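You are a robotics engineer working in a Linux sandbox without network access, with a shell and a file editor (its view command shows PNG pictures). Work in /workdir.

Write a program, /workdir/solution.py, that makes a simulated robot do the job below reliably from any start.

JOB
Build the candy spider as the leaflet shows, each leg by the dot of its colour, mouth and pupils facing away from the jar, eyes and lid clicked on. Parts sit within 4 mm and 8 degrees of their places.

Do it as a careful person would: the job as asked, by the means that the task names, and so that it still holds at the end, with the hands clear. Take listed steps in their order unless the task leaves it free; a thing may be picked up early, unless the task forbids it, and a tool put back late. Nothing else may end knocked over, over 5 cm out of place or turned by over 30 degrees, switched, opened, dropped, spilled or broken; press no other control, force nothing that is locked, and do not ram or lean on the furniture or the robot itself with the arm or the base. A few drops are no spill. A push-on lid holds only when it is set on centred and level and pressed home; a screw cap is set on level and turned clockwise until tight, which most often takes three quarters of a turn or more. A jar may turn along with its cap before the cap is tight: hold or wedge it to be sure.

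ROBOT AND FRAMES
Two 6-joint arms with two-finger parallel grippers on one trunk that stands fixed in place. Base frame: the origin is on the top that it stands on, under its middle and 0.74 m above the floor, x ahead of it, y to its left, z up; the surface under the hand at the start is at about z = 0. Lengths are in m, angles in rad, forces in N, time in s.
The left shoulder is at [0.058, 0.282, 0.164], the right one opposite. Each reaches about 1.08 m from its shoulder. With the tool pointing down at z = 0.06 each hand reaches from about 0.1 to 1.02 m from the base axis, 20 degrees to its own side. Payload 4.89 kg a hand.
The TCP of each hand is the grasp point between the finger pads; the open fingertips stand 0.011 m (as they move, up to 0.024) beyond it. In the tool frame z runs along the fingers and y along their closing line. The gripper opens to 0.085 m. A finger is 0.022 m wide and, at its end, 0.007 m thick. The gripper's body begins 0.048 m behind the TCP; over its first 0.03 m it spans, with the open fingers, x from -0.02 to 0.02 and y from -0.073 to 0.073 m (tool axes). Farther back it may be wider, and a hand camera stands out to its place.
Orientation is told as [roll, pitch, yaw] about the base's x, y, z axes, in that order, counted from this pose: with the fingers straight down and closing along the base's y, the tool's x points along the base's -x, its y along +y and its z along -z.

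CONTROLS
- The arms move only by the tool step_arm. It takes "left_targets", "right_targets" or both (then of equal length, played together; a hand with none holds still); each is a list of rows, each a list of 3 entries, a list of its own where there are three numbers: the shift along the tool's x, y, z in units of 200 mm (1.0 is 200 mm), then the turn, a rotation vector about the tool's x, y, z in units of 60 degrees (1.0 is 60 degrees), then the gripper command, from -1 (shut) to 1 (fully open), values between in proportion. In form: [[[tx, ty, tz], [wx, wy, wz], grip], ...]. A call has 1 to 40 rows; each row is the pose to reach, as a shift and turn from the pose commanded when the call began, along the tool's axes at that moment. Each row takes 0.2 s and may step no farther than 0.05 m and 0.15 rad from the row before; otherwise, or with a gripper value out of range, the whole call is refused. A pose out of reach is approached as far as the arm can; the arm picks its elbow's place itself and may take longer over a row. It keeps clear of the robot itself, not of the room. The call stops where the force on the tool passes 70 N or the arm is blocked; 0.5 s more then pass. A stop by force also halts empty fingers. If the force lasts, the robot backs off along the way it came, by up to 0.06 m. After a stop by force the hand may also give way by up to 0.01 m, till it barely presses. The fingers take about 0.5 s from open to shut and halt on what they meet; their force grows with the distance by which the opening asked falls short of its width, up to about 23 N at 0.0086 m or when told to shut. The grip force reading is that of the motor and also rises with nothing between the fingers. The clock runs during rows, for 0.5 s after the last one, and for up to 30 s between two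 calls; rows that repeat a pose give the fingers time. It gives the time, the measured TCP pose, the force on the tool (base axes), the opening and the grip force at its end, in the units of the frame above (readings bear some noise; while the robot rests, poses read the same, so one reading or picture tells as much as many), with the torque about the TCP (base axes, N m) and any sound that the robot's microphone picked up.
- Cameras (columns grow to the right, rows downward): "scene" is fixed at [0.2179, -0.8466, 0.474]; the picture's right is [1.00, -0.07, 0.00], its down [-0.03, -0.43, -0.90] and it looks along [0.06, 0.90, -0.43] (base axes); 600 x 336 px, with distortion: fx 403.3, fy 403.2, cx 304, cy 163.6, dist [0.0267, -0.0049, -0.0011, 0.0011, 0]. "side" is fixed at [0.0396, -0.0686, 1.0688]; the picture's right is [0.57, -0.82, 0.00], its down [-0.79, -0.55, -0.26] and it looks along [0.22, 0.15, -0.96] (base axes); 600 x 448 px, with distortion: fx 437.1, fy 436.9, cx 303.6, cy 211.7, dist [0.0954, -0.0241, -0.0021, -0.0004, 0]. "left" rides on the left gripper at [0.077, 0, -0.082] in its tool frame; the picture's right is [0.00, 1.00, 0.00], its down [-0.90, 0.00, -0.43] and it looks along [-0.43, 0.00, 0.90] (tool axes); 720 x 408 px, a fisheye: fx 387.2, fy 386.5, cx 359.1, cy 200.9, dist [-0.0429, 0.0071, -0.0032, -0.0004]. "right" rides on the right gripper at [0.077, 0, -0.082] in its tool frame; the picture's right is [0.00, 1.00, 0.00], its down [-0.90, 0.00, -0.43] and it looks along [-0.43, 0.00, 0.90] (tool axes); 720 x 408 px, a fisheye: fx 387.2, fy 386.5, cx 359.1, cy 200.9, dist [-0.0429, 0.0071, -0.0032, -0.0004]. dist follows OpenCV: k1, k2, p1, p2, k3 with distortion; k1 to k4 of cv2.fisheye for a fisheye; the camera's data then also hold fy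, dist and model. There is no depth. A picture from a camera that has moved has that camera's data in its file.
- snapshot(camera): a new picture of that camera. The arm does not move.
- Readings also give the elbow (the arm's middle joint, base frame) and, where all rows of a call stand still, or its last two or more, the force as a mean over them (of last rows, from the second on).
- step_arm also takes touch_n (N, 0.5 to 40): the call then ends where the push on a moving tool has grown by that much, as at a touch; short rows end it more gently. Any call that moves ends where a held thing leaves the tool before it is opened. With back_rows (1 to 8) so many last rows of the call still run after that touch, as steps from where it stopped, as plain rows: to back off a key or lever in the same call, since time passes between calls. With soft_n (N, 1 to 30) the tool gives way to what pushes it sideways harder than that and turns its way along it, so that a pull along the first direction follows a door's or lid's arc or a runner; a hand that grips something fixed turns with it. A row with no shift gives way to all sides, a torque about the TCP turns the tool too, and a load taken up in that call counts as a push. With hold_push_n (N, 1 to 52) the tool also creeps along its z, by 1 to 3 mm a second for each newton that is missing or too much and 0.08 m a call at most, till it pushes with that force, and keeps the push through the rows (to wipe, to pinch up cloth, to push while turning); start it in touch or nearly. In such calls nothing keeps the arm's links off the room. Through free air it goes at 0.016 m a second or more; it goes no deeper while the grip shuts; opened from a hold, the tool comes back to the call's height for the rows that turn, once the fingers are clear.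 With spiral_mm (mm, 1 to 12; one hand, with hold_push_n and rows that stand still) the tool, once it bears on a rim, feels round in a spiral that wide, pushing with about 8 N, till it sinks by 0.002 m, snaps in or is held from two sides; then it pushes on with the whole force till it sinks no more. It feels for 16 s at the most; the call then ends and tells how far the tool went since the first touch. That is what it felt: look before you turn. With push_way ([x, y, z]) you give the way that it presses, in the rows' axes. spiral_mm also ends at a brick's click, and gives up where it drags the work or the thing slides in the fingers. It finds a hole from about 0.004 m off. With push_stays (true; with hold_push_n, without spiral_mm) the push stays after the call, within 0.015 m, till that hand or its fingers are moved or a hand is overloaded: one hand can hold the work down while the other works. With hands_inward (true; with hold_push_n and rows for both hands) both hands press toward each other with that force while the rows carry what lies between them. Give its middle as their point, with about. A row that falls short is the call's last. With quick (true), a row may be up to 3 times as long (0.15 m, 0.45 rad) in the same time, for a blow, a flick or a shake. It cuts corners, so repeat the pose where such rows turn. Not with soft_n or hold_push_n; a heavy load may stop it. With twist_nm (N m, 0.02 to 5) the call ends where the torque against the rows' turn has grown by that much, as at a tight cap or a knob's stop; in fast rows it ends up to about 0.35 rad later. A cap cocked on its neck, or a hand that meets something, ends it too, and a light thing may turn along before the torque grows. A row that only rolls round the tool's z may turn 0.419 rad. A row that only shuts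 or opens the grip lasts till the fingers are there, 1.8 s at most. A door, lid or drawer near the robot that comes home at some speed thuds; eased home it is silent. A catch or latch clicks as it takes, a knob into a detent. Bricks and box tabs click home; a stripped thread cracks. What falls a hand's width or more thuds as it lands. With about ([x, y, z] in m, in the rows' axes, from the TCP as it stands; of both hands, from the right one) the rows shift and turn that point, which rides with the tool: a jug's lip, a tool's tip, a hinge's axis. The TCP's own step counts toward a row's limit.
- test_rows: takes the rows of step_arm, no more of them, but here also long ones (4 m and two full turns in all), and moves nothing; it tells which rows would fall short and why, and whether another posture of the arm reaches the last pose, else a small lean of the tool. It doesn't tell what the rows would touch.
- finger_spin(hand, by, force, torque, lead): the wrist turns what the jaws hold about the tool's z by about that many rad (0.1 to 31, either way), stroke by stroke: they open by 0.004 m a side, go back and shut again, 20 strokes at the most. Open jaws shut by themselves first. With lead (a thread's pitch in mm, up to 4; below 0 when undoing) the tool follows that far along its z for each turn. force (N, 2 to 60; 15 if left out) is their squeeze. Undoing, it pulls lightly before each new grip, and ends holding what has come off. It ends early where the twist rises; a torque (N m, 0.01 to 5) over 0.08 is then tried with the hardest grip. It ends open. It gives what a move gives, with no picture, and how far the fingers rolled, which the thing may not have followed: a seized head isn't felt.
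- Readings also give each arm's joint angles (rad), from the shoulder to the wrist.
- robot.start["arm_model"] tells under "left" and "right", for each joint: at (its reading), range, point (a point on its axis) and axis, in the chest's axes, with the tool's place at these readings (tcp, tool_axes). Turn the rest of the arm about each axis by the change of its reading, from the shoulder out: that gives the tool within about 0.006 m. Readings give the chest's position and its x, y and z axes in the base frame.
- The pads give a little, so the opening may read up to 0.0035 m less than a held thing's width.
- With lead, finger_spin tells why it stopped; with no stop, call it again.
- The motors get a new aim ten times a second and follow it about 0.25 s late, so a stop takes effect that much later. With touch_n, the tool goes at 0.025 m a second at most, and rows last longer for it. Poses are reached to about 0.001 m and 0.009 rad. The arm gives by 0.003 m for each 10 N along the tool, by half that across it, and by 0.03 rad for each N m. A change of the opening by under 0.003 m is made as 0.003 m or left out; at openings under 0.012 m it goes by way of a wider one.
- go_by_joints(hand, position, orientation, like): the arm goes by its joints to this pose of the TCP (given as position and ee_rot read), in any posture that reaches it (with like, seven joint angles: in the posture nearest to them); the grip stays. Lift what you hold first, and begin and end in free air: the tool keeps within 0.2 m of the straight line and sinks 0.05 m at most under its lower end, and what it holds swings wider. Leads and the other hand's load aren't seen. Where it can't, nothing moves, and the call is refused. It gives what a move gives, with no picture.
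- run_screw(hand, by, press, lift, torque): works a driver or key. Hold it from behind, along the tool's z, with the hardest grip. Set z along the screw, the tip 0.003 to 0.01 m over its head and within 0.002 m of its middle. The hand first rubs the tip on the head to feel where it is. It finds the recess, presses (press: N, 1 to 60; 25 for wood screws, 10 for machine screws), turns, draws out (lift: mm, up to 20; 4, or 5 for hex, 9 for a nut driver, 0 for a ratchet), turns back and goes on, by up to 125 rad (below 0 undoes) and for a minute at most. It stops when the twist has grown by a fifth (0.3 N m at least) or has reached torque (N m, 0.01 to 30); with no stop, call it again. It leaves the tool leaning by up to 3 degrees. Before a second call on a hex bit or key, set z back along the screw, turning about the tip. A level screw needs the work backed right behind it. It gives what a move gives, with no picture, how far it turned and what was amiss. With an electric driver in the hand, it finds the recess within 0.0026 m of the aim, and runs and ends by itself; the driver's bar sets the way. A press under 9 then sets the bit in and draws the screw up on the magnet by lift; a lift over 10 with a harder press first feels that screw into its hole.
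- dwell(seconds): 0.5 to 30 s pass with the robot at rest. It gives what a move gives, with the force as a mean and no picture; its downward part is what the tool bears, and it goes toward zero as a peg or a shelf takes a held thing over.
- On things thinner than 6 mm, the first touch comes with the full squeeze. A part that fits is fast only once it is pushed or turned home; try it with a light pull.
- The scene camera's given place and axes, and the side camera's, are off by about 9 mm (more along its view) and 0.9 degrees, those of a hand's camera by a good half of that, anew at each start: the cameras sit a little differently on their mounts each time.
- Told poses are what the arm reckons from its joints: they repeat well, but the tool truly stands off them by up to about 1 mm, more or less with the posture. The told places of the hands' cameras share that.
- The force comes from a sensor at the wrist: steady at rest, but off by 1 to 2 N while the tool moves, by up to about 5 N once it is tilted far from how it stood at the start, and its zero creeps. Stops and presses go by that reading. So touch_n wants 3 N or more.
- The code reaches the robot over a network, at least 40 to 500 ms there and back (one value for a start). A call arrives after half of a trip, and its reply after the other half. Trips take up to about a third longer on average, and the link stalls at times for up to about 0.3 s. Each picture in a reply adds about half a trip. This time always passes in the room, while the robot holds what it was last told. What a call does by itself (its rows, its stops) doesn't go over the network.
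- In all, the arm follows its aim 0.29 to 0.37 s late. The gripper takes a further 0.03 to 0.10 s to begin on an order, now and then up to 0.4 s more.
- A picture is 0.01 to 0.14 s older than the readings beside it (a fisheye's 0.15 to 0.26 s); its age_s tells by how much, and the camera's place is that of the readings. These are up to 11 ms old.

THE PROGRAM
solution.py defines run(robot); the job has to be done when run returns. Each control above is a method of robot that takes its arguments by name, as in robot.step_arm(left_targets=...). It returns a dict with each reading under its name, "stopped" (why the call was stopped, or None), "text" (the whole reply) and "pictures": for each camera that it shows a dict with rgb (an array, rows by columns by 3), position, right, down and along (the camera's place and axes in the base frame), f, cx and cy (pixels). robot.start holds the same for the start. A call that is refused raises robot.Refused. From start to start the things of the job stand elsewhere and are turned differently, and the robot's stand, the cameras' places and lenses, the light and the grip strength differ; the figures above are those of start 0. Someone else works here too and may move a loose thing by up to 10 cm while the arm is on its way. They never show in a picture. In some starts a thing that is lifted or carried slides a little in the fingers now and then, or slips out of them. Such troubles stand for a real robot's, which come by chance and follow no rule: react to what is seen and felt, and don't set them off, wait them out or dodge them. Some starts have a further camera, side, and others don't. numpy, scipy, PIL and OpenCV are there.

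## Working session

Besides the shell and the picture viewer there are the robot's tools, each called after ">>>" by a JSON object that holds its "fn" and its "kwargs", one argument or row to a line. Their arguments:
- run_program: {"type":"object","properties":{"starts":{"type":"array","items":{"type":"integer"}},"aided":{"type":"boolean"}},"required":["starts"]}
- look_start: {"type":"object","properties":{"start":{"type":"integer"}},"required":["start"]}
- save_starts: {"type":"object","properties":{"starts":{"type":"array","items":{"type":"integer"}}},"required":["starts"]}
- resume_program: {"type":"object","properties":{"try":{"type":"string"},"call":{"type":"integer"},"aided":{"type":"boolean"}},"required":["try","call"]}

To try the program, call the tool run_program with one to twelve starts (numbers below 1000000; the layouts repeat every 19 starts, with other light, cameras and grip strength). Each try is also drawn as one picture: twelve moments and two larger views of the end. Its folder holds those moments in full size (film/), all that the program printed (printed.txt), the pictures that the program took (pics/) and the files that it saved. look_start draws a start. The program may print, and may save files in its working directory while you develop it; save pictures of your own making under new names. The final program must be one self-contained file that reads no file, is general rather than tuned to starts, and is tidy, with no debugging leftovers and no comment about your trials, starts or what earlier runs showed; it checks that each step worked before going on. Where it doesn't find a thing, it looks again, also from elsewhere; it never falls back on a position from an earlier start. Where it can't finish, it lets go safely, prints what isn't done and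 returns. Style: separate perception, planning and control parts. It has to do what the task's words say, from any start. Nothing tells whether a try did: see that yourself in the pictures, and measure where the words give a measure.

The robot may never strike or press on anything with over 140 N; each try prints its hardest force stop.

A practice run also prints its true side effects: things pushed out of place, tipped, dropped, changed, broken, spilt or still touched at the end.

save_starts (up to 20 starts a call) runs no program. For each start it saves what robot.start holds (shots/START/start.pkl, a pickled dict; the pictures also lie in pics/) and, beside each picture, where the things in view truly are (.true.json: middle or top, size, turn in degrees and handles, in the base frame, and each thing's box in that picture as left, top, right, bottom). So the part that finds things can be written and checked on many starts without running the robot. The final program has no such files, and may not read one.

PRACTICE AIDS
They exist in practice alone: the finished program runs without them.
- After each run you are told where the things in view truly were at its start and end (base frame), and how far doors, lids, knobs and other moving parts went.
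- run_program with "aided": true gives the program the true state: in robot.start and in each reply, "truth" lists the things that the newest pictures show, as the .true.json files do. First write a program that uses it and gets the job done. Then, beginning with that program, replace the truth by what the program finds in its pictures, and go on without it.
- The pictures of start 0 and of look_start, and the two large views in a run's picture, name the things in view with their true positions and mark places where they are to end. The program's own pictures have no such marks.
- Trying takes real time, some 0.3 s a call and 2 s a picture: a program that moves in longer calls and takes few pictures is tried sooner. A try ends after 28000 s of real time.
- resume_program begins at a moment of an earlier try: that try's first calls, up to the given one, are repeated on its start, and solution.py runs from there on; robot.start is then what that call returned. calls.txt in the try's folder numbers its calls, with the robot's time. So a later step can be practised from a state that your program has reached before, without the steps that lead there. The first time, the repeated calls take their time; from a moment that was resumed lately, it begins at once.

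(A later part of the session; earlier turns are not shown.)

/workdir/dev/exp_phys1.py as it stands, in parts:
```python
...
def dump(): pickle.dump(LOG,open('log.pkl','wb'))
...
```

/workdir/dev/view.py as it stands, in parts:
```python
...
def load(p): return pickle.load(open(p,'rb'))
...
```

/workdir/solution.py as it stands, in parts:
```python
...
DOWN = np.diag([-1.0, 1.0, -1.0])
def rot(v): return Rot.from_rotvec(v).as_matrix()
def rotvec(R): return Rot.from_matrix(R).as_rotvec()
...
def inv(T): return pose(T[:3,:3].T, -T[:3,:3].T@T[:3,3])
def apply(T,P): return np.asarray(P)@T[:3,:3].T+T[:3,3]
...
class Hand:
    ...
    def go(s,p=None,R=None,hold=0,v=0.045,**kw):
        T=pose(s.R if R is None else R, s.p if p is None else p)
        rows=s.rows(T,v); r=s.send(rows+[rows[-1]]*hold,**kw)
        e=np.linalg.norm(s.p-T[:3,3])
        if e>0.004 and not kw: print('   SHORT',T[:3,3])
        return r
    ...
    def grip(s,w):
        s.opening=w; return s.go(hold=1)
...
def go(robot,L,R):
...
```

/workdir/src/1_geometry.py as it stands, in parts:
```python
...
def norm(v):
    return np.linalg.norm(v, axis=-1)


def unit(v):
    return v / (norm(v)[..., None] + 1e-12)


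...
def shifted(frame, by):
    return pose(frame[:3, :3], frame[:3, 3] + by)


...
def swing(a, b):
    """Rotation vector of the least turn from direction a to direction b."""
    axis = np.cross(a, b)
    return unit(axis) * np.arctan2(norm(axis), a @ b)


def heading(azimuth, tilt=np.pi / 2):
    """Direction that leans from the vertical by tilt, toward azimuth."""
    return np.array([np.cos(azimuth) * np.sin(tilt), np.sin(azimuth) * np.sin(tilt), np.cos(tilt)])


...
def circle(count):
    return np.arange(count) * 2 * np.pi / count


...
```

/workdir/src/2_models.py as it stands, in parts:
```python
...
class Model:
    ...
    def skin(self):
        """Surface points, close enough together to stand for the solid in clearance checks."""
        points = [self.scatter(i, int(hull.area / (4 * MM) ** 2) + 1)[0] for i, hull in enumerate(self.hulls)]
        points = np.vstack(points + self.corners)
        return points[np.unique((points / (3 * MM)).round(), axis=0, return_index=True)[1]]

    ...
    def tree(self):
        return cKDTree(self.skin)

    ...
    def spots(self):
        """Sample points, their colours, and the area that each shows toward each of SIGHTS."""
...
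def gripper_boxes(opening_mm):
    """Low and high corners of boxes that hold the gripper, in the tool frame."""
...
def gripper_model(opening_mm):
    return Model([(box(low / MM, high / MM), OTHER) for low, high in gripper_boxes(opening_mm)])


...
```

```bash
cd /workdir/src
cat > 3_perception.py <<'EOF'
# ----------------------------------------------------------------------------------------------
# Perception
# ----------------------------------------------------------------------------------------------

NOMINAL_MOUNT = pose(rot([-0.3485, -0.3488, 1.5432]), [0.0769, 0.0, -0.0814])


@dataclass(eq=False)
class Thing:
    """A part at a known pose."""
    kind: Kind
    pose: np.ndarray
    seated: bool = False

    @property
    def middle(self):
        return apply(self.pose, self.kind.model.middle)


class Scene:
    """What is known to be where."""

    def __init__(self):
        self.things = []
        self.board = None

    def solids(self, skip=()):
        """(model, pose) of every part and fixture."""
        found = [(thing.kind.model, thing.pose) for thing in self.things if thing not in skip]
        if self.board is not None:
            found += [(model, self.board) for model in STANDS + [LEAFLET]]
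        return found

    def floor(self, points, margin=0.0):
        """Height of the board or the table under points."""
        if self.board is None:
            return np.full(np.shape(points)[:-1], BOARD_TOP)
        local = apply(inv(self.board), points)
        return BOARD_TOP * ((abs(local[..., 0] - 0.02) < 0.16 + margin) & (abs(local[..., 1]) < 0.43 + margin))


class Camera:
    """A hand's fisheye camera: its place on the tool and its colour balance."""

    def __init__(self):
        self.mount = NOMINAL_MOUNT.copy()
        self.balance = None


class View:
    """One picture of a hand camera, with the grippers as they stood in it."""

    def __init__(self, picture, camera, tool, grippers):
        self.rgb, self.camera, self.tool, self.grippers = picture['rgb'], camera, tool, grippers
        self.focal = np.array([picture['f'], picture['fy']])
        self.centre = np.array([picture['cx'], picture['cy']])
        self.bend = np.r_[np.asarray(picture['dist'])[::-1], 1.0]
        self.size = np.array(self.rgb.shape[1::-1])

    @property
    def pose(self):
        return self.tool @ self.camera.mount

    def project(self, points, frame=None):
        """Pixels of points in the base frame, seen from this view's pose or from frame."""
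        local = apply(inv(self.pose if frame is None else frame), points)
        off_axis = norm(local[..., :2]) + 1e-12
        angle = np.arctan2(off_axis, local[..., 2])
        scale = angle * np.polyval(self.bend, np.minimum(angle, 1.3) ** 2) / off_axis
        return local[..., :2] * scale[..., None] * self.focal + self.centre

    def rays(self, pixels):
        flat = (pixels - self.centre) / self.focal
        bent = angle = norm(flat) + 1e-12
        for _ in range(6):
            angle = bent / np.polyval(self.bend, angle ** 2)
        local = np.concatenate([flat * (np.sin(angle) / bent)[..., None], np.cos(angle)[..., None]], -1)
        return local @ self.pose[:3, :3].T


EOF
cat > 4_planning.py <<'EOF'
# ----------------------------------------------------------------------------------------------
# Planning
# ----------------------------------------------------------------------------------------------

SIDES = {'left': 1, 'right': -1}
ROLL_LIMIT = 2.98
SELF_GAP = 0.025
LINK_GAP = 0.012
OPEN = 0.085


def chain(*capsules):
    """Balls (x, y, z, radius) along capsules (one end, other end, radius)."""
    balls = []
    for a, b, radius in capsules:
        shares = np.linspace(0, 1, int(norm(b - a) / 0.03) + 2)[:, None]
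        balls.append(np.hstack([a + shares * (b - a), np.full_like(shares, radius)]))
    return np.vstack(balls)


def box_gap(boxes, frame, points):
    """Distance of each point from the nearest of the boxes, which lie in frame."""
    local = apply(inv(frame), points)[:, None]
    outside = np.maximum(boxes[:, 0] - local, local - boxes[:, 1])
    return (norm(np.maximum(outside, 0)) + np.minimum(outside.max(2), 0)).min(1)


def ball_gap(a, b):
    return (norm(a[:, None, :3] - b[:, :3]) - a[:, 3:] - b[:, 3]).min()


POST = chain((np.zeros(3), Z * 1.0, 0.05))


class Posture:
    """Where an arm's links lie for a pose of its tool."""

    def __init__(self, side, tool):
        self.sign, self.pointing = SIDES[side], tool[:3, 2]
        self.shoulder = np.array([0.06, 0.42 * self.sign, 0.164])
        self.wrist = tool[:3, 3] - 0.242 * self.pointing
        out = self.wrist - self.shoulder
        radius = max(np.hypot(out[0], out[1]), 0.134)
        self.ahead = heading(np.arctan2(out[1], out[0]) + self.sign * np.arcsin(0.134 / radius))
        sideways = np.cross(self.pointing, np.cross(Z, self.ahead))
        self.wrist_axis = unit(sideways)
        self.roll = np.arctan2(-tool[:3, 1] @ self.wrist_axis, -tool[:3, 0] @ self.wrist_axis)
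        self.knuckle = self.wrist - 0.1 * self.wrist_axis
        self.span = np.array([self.ahead, Z]) @ (self.knuckle - self.shoulder)
        self.reachable = (radius > 0.15 and 0.168 < norm(self.span) < 0.805 and norm(sideways) > 0.35
                          and self.wrist_axis @ self.ahead > 0.2 and abs(self.roll) < ROLL_LIMIT)

    def axes(self, roll):
        """The tool's axes with the last joint at roll."""
        across = np.cross(self.pointing, self.wrist_axis)
        x = np.sin(roll) * across - np.cos(roll) * self.wrist_axis
        return np.column_stack([x, np.cross(self.pointing, x), self.pointing])

    @functools.cached_property
    def balls(self):
        """The arm as balls: its root (foot, shoulder, upper arm), its middle, and its wrist."""
        reach, inward = norm(self.span), self.sign * np.cross(self.ahead, Z)
        rise = np.arctan2(*self.span[::-1]) + np.arccos(np.clip((0.027 + reach ** 2) / (0.85 * reach), -1, 1))
        upper = np.cos(rise) * self.ahead + np.sin(rise) * Z
        top, elbow, joint = self.shoulder, self.shoulder + 0.425 * upper, self.knuckle - 0.127 * inward
        root = chain((top - 0.164 * Z, top + 0.02 * Z, 0.06), (top + 0.038 * inward, top + 0.158 * inward, 0.06),
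                     (top + 0.138 * inward, top + 0.138 * inward + 0.4 * upper, 0.05))
        middle = chain((elbow + 0.027 * inward, elbow + 0.147 * inward, 0.055), (elbow + 0.007 * inward, joint, 0.038),
                       (joint - 0.02 * inward, joint + 0.12 * inward, 0.04))
        wrist = chain((self.knuckle, self.wrist, 0.04),
                      (self.wrist - 0.02 * self.pointing, self.wrist + 0.1 * self.pointing, 0.04))
        return root, middle, wrist


class Planner:
    """Chooses poses and paths that the arms can take without touching anything."""

    def __init__(self, scene, hands):
        self.scene, self.hands = scene, hands

    def room(self, hand, tool, opening, skip=(), load=None, partner=None):
        """The least gap round the gripper (and its load) at tool; negative where the arm can't go.

        partner is (tool, opening) of the other hand, where that is to stand elsewhere than now.
        """
        posture, boxes = Posture(hand.side, tool), gripper_boxes(round(opening / MM))
        if not posture.reachable:
            return -1.0
        other_tool, other_opening = partner or (hand.other.tool, hand.other.width)
        root, middle, wrist = posture.balls
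        limbs = np.vstack([middle, wrist])
        other = np.vstack(Posture(hand.other.side, other_tool).balls + (POST,))
        robot = np.vstack([root, other])
        corners = apply(tool, gripper_model(round(opening / MM)).outline)
        if (min((box_gap(boxes, tool, robot[:, :3]) - robot[:, 3]).min(), ball_gap(limbs, other), ball_gap(wrist, root))
                < SELF_GAP or (limbs[:, 2] - limbs[:, 3]).min() < 2 * LINK_GAP or abs(corners[:, 1]).max() > 0.72):
            return -1.0
        gaps = [0.05, (corners[:, 2] - self.scene.floor(corners, 0.01)).min() + 1.5 * MM]
        cargo = None
        if load is not None:
            cargo = apply(tool @ load.hold, load.thing.kind.model.skin[::4])
            gaps += [(cargo[:, 2] - BOARD_TOP).min(), (norm(cargo[:, None] - robot[:, :3]) - robot[:, 3]).min()]
        solids = self.scene.solids(skip) + [(gripper_model(round(other_opening / MM)), other_tool)]
        for model, frame in solids:
            gaps.append(self.gap_to(model, frame, boxes, tool, limbs, cargo))
        return min(gaps)

    @staticmethod
    def gap_to(model, frame, boxes, tool, limbs, cargo):
        """The least gap between one solid and a gripper, its arm and its cargo."""
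        middle, least = apply(frame, model.middle), 0.05
        if box_gap(boxes, tool, middle[None])[0] < model.radius + least:
            local = inv(frame) @ tool
            near = model.skin[norm(model.skin - apply(local, -0.06 * Z)) < 0.16]
            least = box_gap(boxes, local, near).min(initial=least)
        near = limbs[norm(limbs[:, :3] - middle) < model.radius + 0.1]
        if len(near):
            distances = model.tree.query(apply(inv(frame), near[:, :3]), distance_upper_bound=0.12)[0]
            least = min(least, (distances - near[:, 3]).min() - LINK_GAP)
        if cargo is not None and norm(cargo - middle).min() < model.radius + 0.03:
            least = min(least, model.tree.query(apply(inv(frame), cargo), distance_upper_bound=0.03)[0].min())
        return least

    @staticmethod
    def glide(side, start, end):
        """Poses from start to end: the TCP goes straight and the last joint turns evenly."""
        rolls = Posture(side, start).roll, Posture(side, end).roll
        lean = swing(start[:3, 2], end[:3, 2])
        count = int(max(gap(start, end)[0] / 0.025, (abs(rolls[1] - rolls[0]) + norm(lean)) / 0.12)) + 1
        poses = []
        for share in np.arange(1, count + 1) / count:
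            tool = pose(rot(lean * share) @ start[:3, :3], start[:3, 3] + share * (end[:3, 3] - start[:3, 3]))
            poses.append(pose(Posture(side, tool).axes(rolls[0] + share * (rolls[1] - rolls[0])), tool[:3, 3]))
        return poses

    def route(self, hand, goal):
        """Poses that lead the hand to goal through free air, or None."""
        skip = [hand.load.thing] if hand.load else []
        opening = hand.width if hand.load else hand.opening

        def room(tool):
            return self.room(hand, tool, opening, skip, hand.load)

        ends = [(tool, room(tool)) for tool in (hand.tool, goal)]

        def clear(tool):
            needed = min([0.015] + [spare - 1.5 * MM + 0.1 * gap(tool, end)[0] for end, spare in ends if spare > -0.5])
            return room(tool) >= needed or (ends[0][1] < -0.5 and gap(tool, hand.tool)[0] < 0.03)

        for stops in self.detours(hand, goal):
            if all(map(clear, stops)):
                stops = [hand.tool] + stops + [goal]
                poses = [tool for a, b in zip(stops, stops[1:]) for tool in self.glide(hand.side, a, b)]
                if all(map(clear, poses[::4])) and all(map(clear, poses)):
                    return poses
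        return None

    @staticmethod
    def detours(hand, goal):
        """Lists of stops on the way to goal, the plainest first."""
        start, sign = hand.tool, SIDES[hand.side]
        yield []
        for height in (0.13, 0.18, 0.23, 0.3, 0.36):
            raised = [shifted(tool, Z * (height - tool[2, 3])) for tool in (start, goal) if tool[2, 3] < height]
            if raised:
                yield raised
        rolls = [Posture(hand.side, tool).roll for tool in (start, goal)]
        for lift, x, y, z in itertools.product((0.0, 0.05, 0.1), (0.38, 0.3, 0.48), (0.15, 0.35, 0.0), (0.2, 0.3)):
            hub = pose(DOWN, (x, y * sign, z))
            hubs = [pose(Posture(hand.side, hub).axes(roll), hub[:3, 3]) for roll in rolls]
            yield [shifted(start, lift * Z)] + hubs + [shifted(goal, lift * Z)]

    def view_pose(self, hand, target, direction, distance):
        """A tool pose from which the camera looks at target from direction, or None."""
        place = target + direction * distance
        facing = rot(swing(-Z, -direction)) @ DOWN
        now = Posture(hand.side, hand.tool).roll
        tools = [pose(facing @ rot(Z * roll) @ rot(-0.08 * X), place) @ inv(hand.camera.mount) for roll in circle(12)]
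        tools.sort(key=lambda tool: abs(Posture(hand.side, tool).roll - now) + 3 * (1 + tool[2, 2]))
        for tool in tools:
            if self.room(hand, tool, hand.opening) > 0.018 and self.sight_free(hand, tool, place, target):
                return tool
        return None

    def sight_free(self, hand, tool, place, target):
        balls = np.vstack([Posture(hand.side, tool).balls[0], *Posture(hand.other.side, hand.other.tool).balls])
        return ball_gap(chain((place, target, 0.015)), balls) > 0

    def parking(self, hand):
        return pose(DOWN, (0.36, 0.47 * SIDES[hand.side], 0.33))


EOF
cat > 5_control.py <<'EOF'
# ----------------------------------------------------------------------------------------------
# Control
# ----------------------------------------------------------------------------------------------


class Setback(Exception):
    """A step didn't go as planned; it may be tried again."""


class Dropped(Setback):
    """The part left the fingers."""


@dataclass(eq=False)
class Load:
    """A held part, its grip, and its pose in the tool frame."""
    thing: Thing
    grip: Grip
    hold: np.ndarray


class Hand:
    """One arm with its gripper and camera."""

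    def __init__(self, robot, side):
        self.robot, self.side = robot, side
        self.camera, self.other, self.load = Camera(), None, None
        self.clicks = 0
        self.read(robot.start)
        self.opening = min(self.width, OPEN)

    def read(self, reply):
        axes = Rotation.from_euler('xyz', reply[self.side + '_ee_rot']).as_matrix() @ DOWN
        self.tool = pose(axes, reply[self.side + '_position'])
        self.width = max(reply[self.side + '_grip_width'], 0.0)
        self.force = np.array(reply[self.side + '_ft_force'])
        if self.load:
            self.load.thing.pose = self.tool @ self.load.hold

    def send(self, poses, **options):
        """One call of step_arm; true if it ended early."""
        rows = []
        for tool in poses:
            step = inv(self.tool) @ tool
            rows.append([(step[:3, 3] / 0.2).tolist(), (rotvec(step[:3, :3]) / (np.pi / 3)).tolist(),
                         float(2 * self.opening / OPEN - 1)])
        reply = self.robot.step_arm(**{self.side + '_targets': rows}, **options)
        self.read(reply)
        self.other.read(reply)
        self.clicks += any('snap' in line or 'click' in line for line in reply['text'].splitlines() if 'heard' in line)
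        if self.load and self.width < self.load.grip.width / 2:
            name, self.load = self.load.thing.kind.name, None
            raise Dropped(f'the {name} left the fingers')
        if 'out of reach' in reply['text']:
            raise Setback(f'the {self.side} hand fell short of its aim')
        return reply['stopped'] is not None

    def follow(self, poses, stride=0.045, **options):
        """Move through poses; true if a touch ended the move."""
        fine, last = [], self.tool
        for tool in poses:
            distance, angle = gap(last, tool)
            count = int(max(distance / stride, angle / 0.135)) + 1
            turn = rotvec(last[:3, :3].T @ tool[:3, :3])
            fine += [pose(last[:3, :3] @ rot(turn * share), last[:3, 3] + share * (tool[:3, 3] - last[:3, 3]))
                     for share in np.arange(1, count + 1) / count]
            last = tool
        while fine:
            count = next((i for i, tool in enumerate(fine[:39]) if gap(self.tool, tool)[1] > 2.8), 39)
            batch, fine = fine[:count], fine[count:]
            if self.send(batch + batch[-1:], **options):
                if 'touch_n' not in options:
                    raise Setback(f'the {self.side} hand was stopped on its way')
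                return True
            if fine and (gap(self.tool, fine[0])[0] > 0.049 or gap(self.tool, fine[0])[1] > 0.149):
                return self.follow(fine, stride, **options)
        return False

    def set_opening(self, opening):
        self.opening = min(opening, OPEN)
        self.send([self.tool] * 2)

    def look(self):
        picture = self.robot.snapshot(camera=self.side)['pictures'][self.side]
        grippers = [(gripper_model(round(hand.width / MM)), hand.tool) for hand in (self, self.other)]
        return View(picture, self.camera, self.tool, grippers)


EOF
cd /workdir; cat > build.sh <<'EOF'
#!/bin/bash
# build.sh [extra files]: spider.py is the clean program; solution.py gets the extras appended
cd /workdir; cat src/[0-9]_*.py > dev/spider.py; cat dev/spider.py "$@" > solution.py
EOF
chmod +x build.sh; ./build.sh; cat > /tmp/a.py <<'EOF'
import sys,time,pickle; sys.path.insert(0,'dev')
t=time.time()
from spider import *
print('import',time.time()-t)
for k in (BODY,JAR,LID,HEAD,EYE,*LEGS.values()):
    t=time.time(); print(k.name,len(k.model.planes),len(k.model.skin),len(k.model.spots[0]),len(k.grips),round(time.time()-t,2))
print(len(LEAFLET.skin), len(gripper_model(85).skin))
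class H: pass
tests=pickle.load(open('runs/008_start1/tests.pkl','rb'))
import re,collections
cnt=collections.Counter(); t0=time.time(); n=0
for T in tests:
    L,R=H(),H(); L.side,R.side='left','right'; L.other,R.other=R,L; L.tool,R.tool=T['L'],T['R']; L.width=R.width=0.085
    h=L if T['side']=='left' else R
    P=Planner(Scene(),[L,R]); m=re.search(r'short: rows? (\d)',T['text']); bad=int(m.group(1)) if m else 9
    for i,t in enumerate(T['Ts']):
        if i+1>bad: break
        r=P.room(h,t,T['w']); n+=1; cnt[(r>-0.5,i+1<bad)]+=1
        if r>-0.5 and i+1==bad: print(T['side'],t[:3,3].round(3),round(Posture(h.side,t).roll,2),T['text'][:150])
print(cnt,(time.time()-t0)/n)
EOF
python /tmp/a.py
```

```text
import 0.5566971302032471
body 294 2434 295 0 0.11
jar 248 1848 131 1152 0.03
lid 48 311 96 576 0.01
head 286 651 154 1152 0.06
eye 196 158 40 1152 0.02
orange leg 264 506 139 46 0.08
purple leg 264 561 160 46 0.08
24099 5467
right [0.324 0.243 0.128] 2.86 right hand would fall short: row 2, 3 (row 2: joint 6 at its end (1 is at the shoulder); short by 0.049 m and 0.314 rad; no clear posture reaches the 
right [0.158 0.131 0.111] 2.96 right hand would fall short: row 2, 3 (row 2: joint 6 at its end (1 is at the shoulder); short by 0.031 m and 0.209 rad; no clear posture reaches the 
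right [0.093 0.114 0.127] 2.65 right hand would fall short: row 2, 3 (row 2: joint 6 at its end (1 is at the shoulder); short by 0.08 m and 0.524 rad; no clear posture reaches the l
Counter({(True, True): 429, (False, False): 181, (False, True): 68, (True, False): 3}) 0.0007426483165500098
```

```bash
cd /workdir; df -h . | tail -1; ls runs/011_start2/pics | head -8; ls runs/010_start2/pics | head -20 | tr '\n' ' '
python - <<'EOF'
import re
p='/workdir/src/4_planning.py'; s=open(p).read()
s=s.replace('''    def sight_free(self''','''    def viewpoints(self, hand, target, distance, tilts=(0.75, 0.45), first=None):
        """Yield tool poses that show target, each from a direction far from those before."""
        left = [heading(azimuth, tilt) for tilt in tilts for azimuth in circle(12)] + [heading(0, 0.05)]
        first = unit(apply(hand.tool, hand.camera.mount[:3, 3]) - target) if first is None else first
        left.sort(key=lambda direction: direction @ first)
        used = []
        while left:
            direction = left.pop()
            tools = (self.view_pose(hand, target, direction, distance * scale) for scale in (1.0, 1.25, 1.6))
            tool = next((tool for tool in tools if tool is not None), None)
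            if tool is not None:
                yield tool
                used.append(direction)
                left.sort(key=lambda direction: -max(used @ direction))

    def overview_poses(self, hand):
        """Tool poses from which the camera looks down on the hand's half of the table."""
        sign = SIDES[hand.side]
        level = rot(swing(DOWN @ hand.camera.mount[:3, 2], -Z)) @ DOWN
        return [pose(level, (x, y * sign, 0.32)) for x, y in ((0.52, 0.42), (0.5, 0.14), (0.24, 0.1), (0.33, 0.42))]

    def calibration_poses(self, hand, target):
        """Tool poses that show target at many places in the picture and from many sides."""
        poses = []
        for x, y, distance, yaw, lean in ((0, 0.11, 0.24, 0, -0.15), (0, -0.11, 0.24, 0, -0.15), (0.04, 0, 0.17, 0, -0.15),
                                          (-0.03, 0, 0.27, 0, 0.2), (0.04, 0, 0.2, 1.57, 0.25), (-0.04, 0, 0.2, 1.57, -0.25),
                                          (0.04, 0, 0.2, -1.57, 0.25), (-0.04, 0, 0.2, -1.57, -0.25)):
            axes = rot(Z * yaw) @ rot(-Y * lean) @ DOWN
            eye = pose(axes) @ NOMINAL_MOUNT
            poses.append(pose(axes, target + (x, y, 0) - eye[:3, 2] * distance - eye[:3, 3]))
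        return [tool for tool in poses if self.room(hand, tool, hand.opening) > 0.015]

    def sight_free(self''')
open(p,'w').write(s)
EOF
cat > dev/collect.py <<'EOF'
import pickle
LOG=[]
KINDS={'spider body':BODY,'globe jar':JAR,'cobweb lid':LID,'spider head':HEAD,'googly eye':EYE,'short spider leg':LEGS[ORANGE],'long spider leg':LEGS[PURPLE]}
def run(robot):
    try: collect(robot)
    finally: pickle.dump(LOG,open('log.pkl','wb'))
def collect(robot):
    L,R=Hand(robot,'left'),Hand(robot,'right'); L.other,R.other=R,L
    scene=Scene(); P=Planner(scene,[L,R]); seen={}
    def look(h,tag):
        r=robot.snapshot(camera=h.side); pic=dict(r['pictures'][h.side]); pic['rgb']=cv2.imencode('.png',pic['rgb'])[1]
        LOG.append(dict(tag=tag,pic=pic,side=h.side,tool=h.tool,width=h.width,other=(h.other.tool,h.other.width),truth=r['truth']))
        for t in r['truth']:
            if t['name'] in KINDS: seen[(t['name'],round(t['centre'][0],2),round(t['centre'][1],2))]=t
    def go(h,T):
        path=P.route(h,T)
        if path is None: print('no route',h.side,T[:3,3].round(3)); return False
        try: h.follow(path)
        except Setback as e: print(e,T[:3,3].round(3)); return False
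        return True
    go(R,P.parking(R))
    for h in (L,R):
        for T in P.overview_poses(h):
            if go(h,T): look(h,'over')
        go(h,P.parking(h))
    for t in seen.values():
        k=KINDS[t['name']]; yaw=np.radians(t['yaw']+(90 if k is BODY else 0 if 'leg' in k.name else -90)); A=rot(Z*yaw)
        scene.things.append(Thing(k,pose(A,np.array(t['centre'])-A@k.model.middle)))
    print(len(scene.things),'things')
    body=[t for t in scene.things if t.kind is BODY][0]; scene.board=shifted(body.pose,-Z*body.pose[2,3])
    for h in (L,R):
        for T in P.calibration_poses(h,body.pose[:3,3]):
            if go(h,T): look(h,'cal')
        legs=[t for t in scene.things if 'leg' in t.kind.name and t.middle[1]*SIDES[h.side]>body.middle[1]*SIDES[h.side]]
        for t in [t for t in scene.things if t.kind in ((HEAD,EYE) if h is L else (JAR,LID))]+legs[:1]:
            n=0
            for T in P.viewpoints(h,t.middle,0.125+1.1*t.kind.model.radius):
                if go(h,T): look(h,(t.kind.name,tuple(t.middle.round(3)))); n+=1
                if n==(3 if 'leg' in t.kind.name or t.kind is LID else 4): break
            if n<3: print('few views',t.kind.name,n)
        go(h,P.parking(h))
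EOF
./build.sh dev/collect.py
```

```text
/dev/vda        252G  1.9G   80G   3% /
130_left.json
130_left.png
137_left.json
137_left.png
139_left.json
139_left.png
145_left.json
145_left.png
000_left.json 000_left.png 000_right.json 000_right.png 000_scene.json 000_scene.png 000_side.json 000_side.png 005_right.json 005_right.png 007_right.json 007_right.png 009_right.json 009_right.png 012_right.json 012_right.png 014_right.json 014_right.png 017_right.json 017_right.png 
```

>>> {"fn": "run_program", "kwargs": {
  "starts": [4,14,11],
  "aided": true
}}

```text
start 4: the program ran to its end; ended at 267 s after 107 calls; force stops 0; side effects: none; picture: runs/012_start4/film.png
truly, at the start (base frame, m): spider body middle [0.368, -0.06, 0.017], turned -90.0 degrees; long spider leg middle [0.264, 0.17, 0.051], turned 90.0 degrees; short spider leg middle [0.264, -0.28, 0.044], turned -90.0 degrees; short spider leg middle [0.324, -0.28, 0.044], turned -90.0 degrees; long spider leg middle [0.324, 0.17, 0.051], turned 90.0 degrees; long spider leg middle [0.384, 0.17, 0.051], turned 90.0 degrees; short spider leg middle [0.384, -0.28, 0.044], turned -90.0 degrees; short spider leg middle [0.444, -0.28, 0.044], turned -90.0 degrees; long spider leg middle [0.444, 0.17, 0.051], turned 90.0 degrees; spider head middle [0.232, 0.293, 0.029], turned -100.0 degrees; globe jar middle [0.461, -0.44, 0.044], turned 28.0 degrees; googly eye middle [0.367, 0.313, 0.017], turned 47.0 degrees; googly eye middle [0.507, 0.348, 0.017], turned 90.0 degrees; cobweb lid middle [0.298, -0.391, 0.014], turned 50.0 degrees; candy spider leaflet middle [0.644, -0.06, 0.133], turned -90.0 degrees; spider board middle [0.374, -0.06, 0.014], turned -90.0 degrees
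truly, at the end (base frame, m): spider body middle [0.368, -0.06, 0.017], turned -90.0 degrees; long spider leg middle [0.264, 0.17, 0.051], turned 90.0 degrees; short spider leg middle [0.264, -0.28, 0.044], turned -90.0 degrees; short spider leg middle [0.324, -0.28, 0.044], turned -90.0 degrees; long spider leg middle [0.324, 0.17, 0.051], turned 90.0 degrees; long spider leg middle [0.384, 0.17, 0.051], turned 90.0 degrees; short spider leg middle [0.384, -0.28, 0.044], turned -90.0 degrees; short spider leg middle [0.444, -0.28, 0.044], turned -90.0 degrees; long spider leg middle [0.444, 0.17, 0.051], turned 90.0 degrees; spider head middle [0.232, 0.293, 0.029], turned -100.0 degrees; globe jar middle [0.461, -0.44, 0.044], turned 28.0 degrees; googly eye middle [0.367, 0.313, 0.017], turned 47.0 degrees; googly eye middle [0.507, 0.348, 0.017], turned 90.0 degrees; cobweb lid middle [0.298, -0.391, 0.014], turned 50.0 degrees
14 things

start 14: the program ran to its end; ended at 269 s after 107 calls; force stops 0; side effects: none; picture: runs/012_start14/film.png
truly, at the start (base frame, m): spider body middle [0.318, -0.06, 0.017], turned -90.0 degrees; long spider leg middle [0.214, 0.17, 0.051], turned 90.0 degrees; short spider leg middle [0.214, -0.28, 0.044], turned -90.0 degrees; short spider leg middle [0.274, -0.28, 0.044], turned -90.0 degrees; long spider leg middle [0.274, 0.17, 0.051], turned 90.0 degrees; long spider leg middle [0.334, 0.17, 0.051], turned 90.0 degrees; short spider leg middle [0.334, -0.28, 0.044], turned -90.0 degrees; short spider leg middle [0.394, -0.28, 0.044], turned -90.0 degrees; long spider leg middle [0.394, 0.17, 0.051], turned 90.0 degrees; spider head middle [0.153, 0.248, 0.034], turned 66.0 degrees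; globe jar middle [0.446, -0.434, 0.044], turned 149.0 degrees; googly eye middle [0.328, 0.418, 0.011], turned 68.0 degrees; googly eye middle [0.45, 0.285, 0.017], turned 77.0 degrees; cobweb lid middle [0.281, -0.418, 0.014], turned -70.0 degrees; candy spider leaflet middle [0.596, -0.104, 0.133], turned -90.0 degrees; spider board middle [0.324, -0.06, 0.014], turned -90.0 degrees
truly, at the end (base frame, m): spider body middle [0.318, -0.06, 0.017], turned -90.0 degrees; long spider leg middle [0.214, 0.17, 0.051], turned 90.0 degrees; short spider leg middle [0.214, -0.28, 0.044], turned -90.0 degrees; short spider leg middle [0.274, -0.28, 0.044], turned -90.0 degrees; long spider leg middle [0.274, 0.17, 0.051], turned 90.0 degrees; long spider leg middle [0.334, 0.17, 0.051], turned 90.0 degrees; short spider leg middle [0.334, -0.28, 0.044], turned -90.0 degrees; short spider leg middle [0.394, -0.28, 0.044], turned -90.0 degrees; long spider leg middle [0.394, 0.17, 0.051], turned 90.0 degrees; spider head middle [0.153, 0.248, 0.034], turned 66.0 degrees; globe jar middle [0.446, -0.434, 0.044], turned 149.0 degrees; googly eye middle [0.328, 0.418, 0.011], turned 68.0 degrees; googly eye middle [0.45, 0.285, 0.017], turned 77.0 degrees; cobweb lid middle [0.281, -0.418, 0.014], turned -70.0 degrees
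14 things

start 11: the program ran to its end; ended at 280 s after 106 calls; force stops 0; side effects: none; picture: runs/012_start11/film.png
truly, at the start (base frame, m): spider body middle [0.318, -0.06, 0.017], turned -90.0 degrees; long spider leg middle [0.214, 0.17, 0.051], turned 90.0 degrees; short spider leg middle [0.214, -0.28, 0.044], turned -90.0 degrees; short spider leg middle [0.274, -0.28, 0.044], turned -90.0 degrees; long spider leg middle [0.274, 0.17, 0.051], turned 90.0 degrees; long spider leg middle [0.334, 0.17, 0.051], turned 90.0 degrees; short spider leg middle [0.334, -0.28, 0.044], turned -90.0 degrees; short spider leg middle [0.394, -0.28, 0.044], turned -90.0 degrees; long spider leg middle [0.394, 0.17, 0.051], turned 90.0 degrees; spider head middle [0.183, 0.32, 0.04], turned 165.0 degrees; globe jar middle [0.308, -0.557, 0.03], turned 33.0 degrees; googly eye middle [0.325, 0.325, 0.017], turned -170.0 degrees; googly eye middle [0.408, 0.328, 0.017], turned 143.0 degrees; cobweb lid middle [0.265, -0.382, 0.014], turned -17.0 degrees; candy spider leaflet middle [0.597, -0.089, 0.133], turned -90.0 degrees; spider board middle [0.324, -0.06, 0.014], turned -90.0 degrees
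truly, at the end (base frame, m): spider body middle [0.318, -0.06, 0.017], turned -90.0 degrees; long spider leg middle [0.214, 0.17, 0.051], turned 90.0 degrees; short spider leg middle [0.214, -0.28, 0.044], turned -90.0 degrees; short spider leg middle [0.274, -0.28, 0.044], turned -90.0 degrees; long spider leg middle [0.274, 0.17, 0.051], turned 90.0 degrees; long spider leg middle [0.334, 0.17, 0.051], turned 90.0 degrees; short spider leg middle [0.334, -0.28, 0.044], turned -90.0 degrees; short spider leg middle [0.394, -0.28, 0.044], turned -90.0 degrees; long spider leg middle [0.394, 0.17, 0.051], turned 90.0 degrees; spider head middle [0.183, 0.32, 0.04], turned 165.0 degrees; globe jar middle [0.308, -0.557, 0.03], turned 33.0 degrees; googly eye middle [0.325, 0.325, 0.017], turned -170.0 degrees; googly eye middle [0.408, 0.328, 0.017], turned 143.0 degrees; cobweb lid middle [0.265, -0.382, 0.014], turned -17.0 degrees
14 things
```

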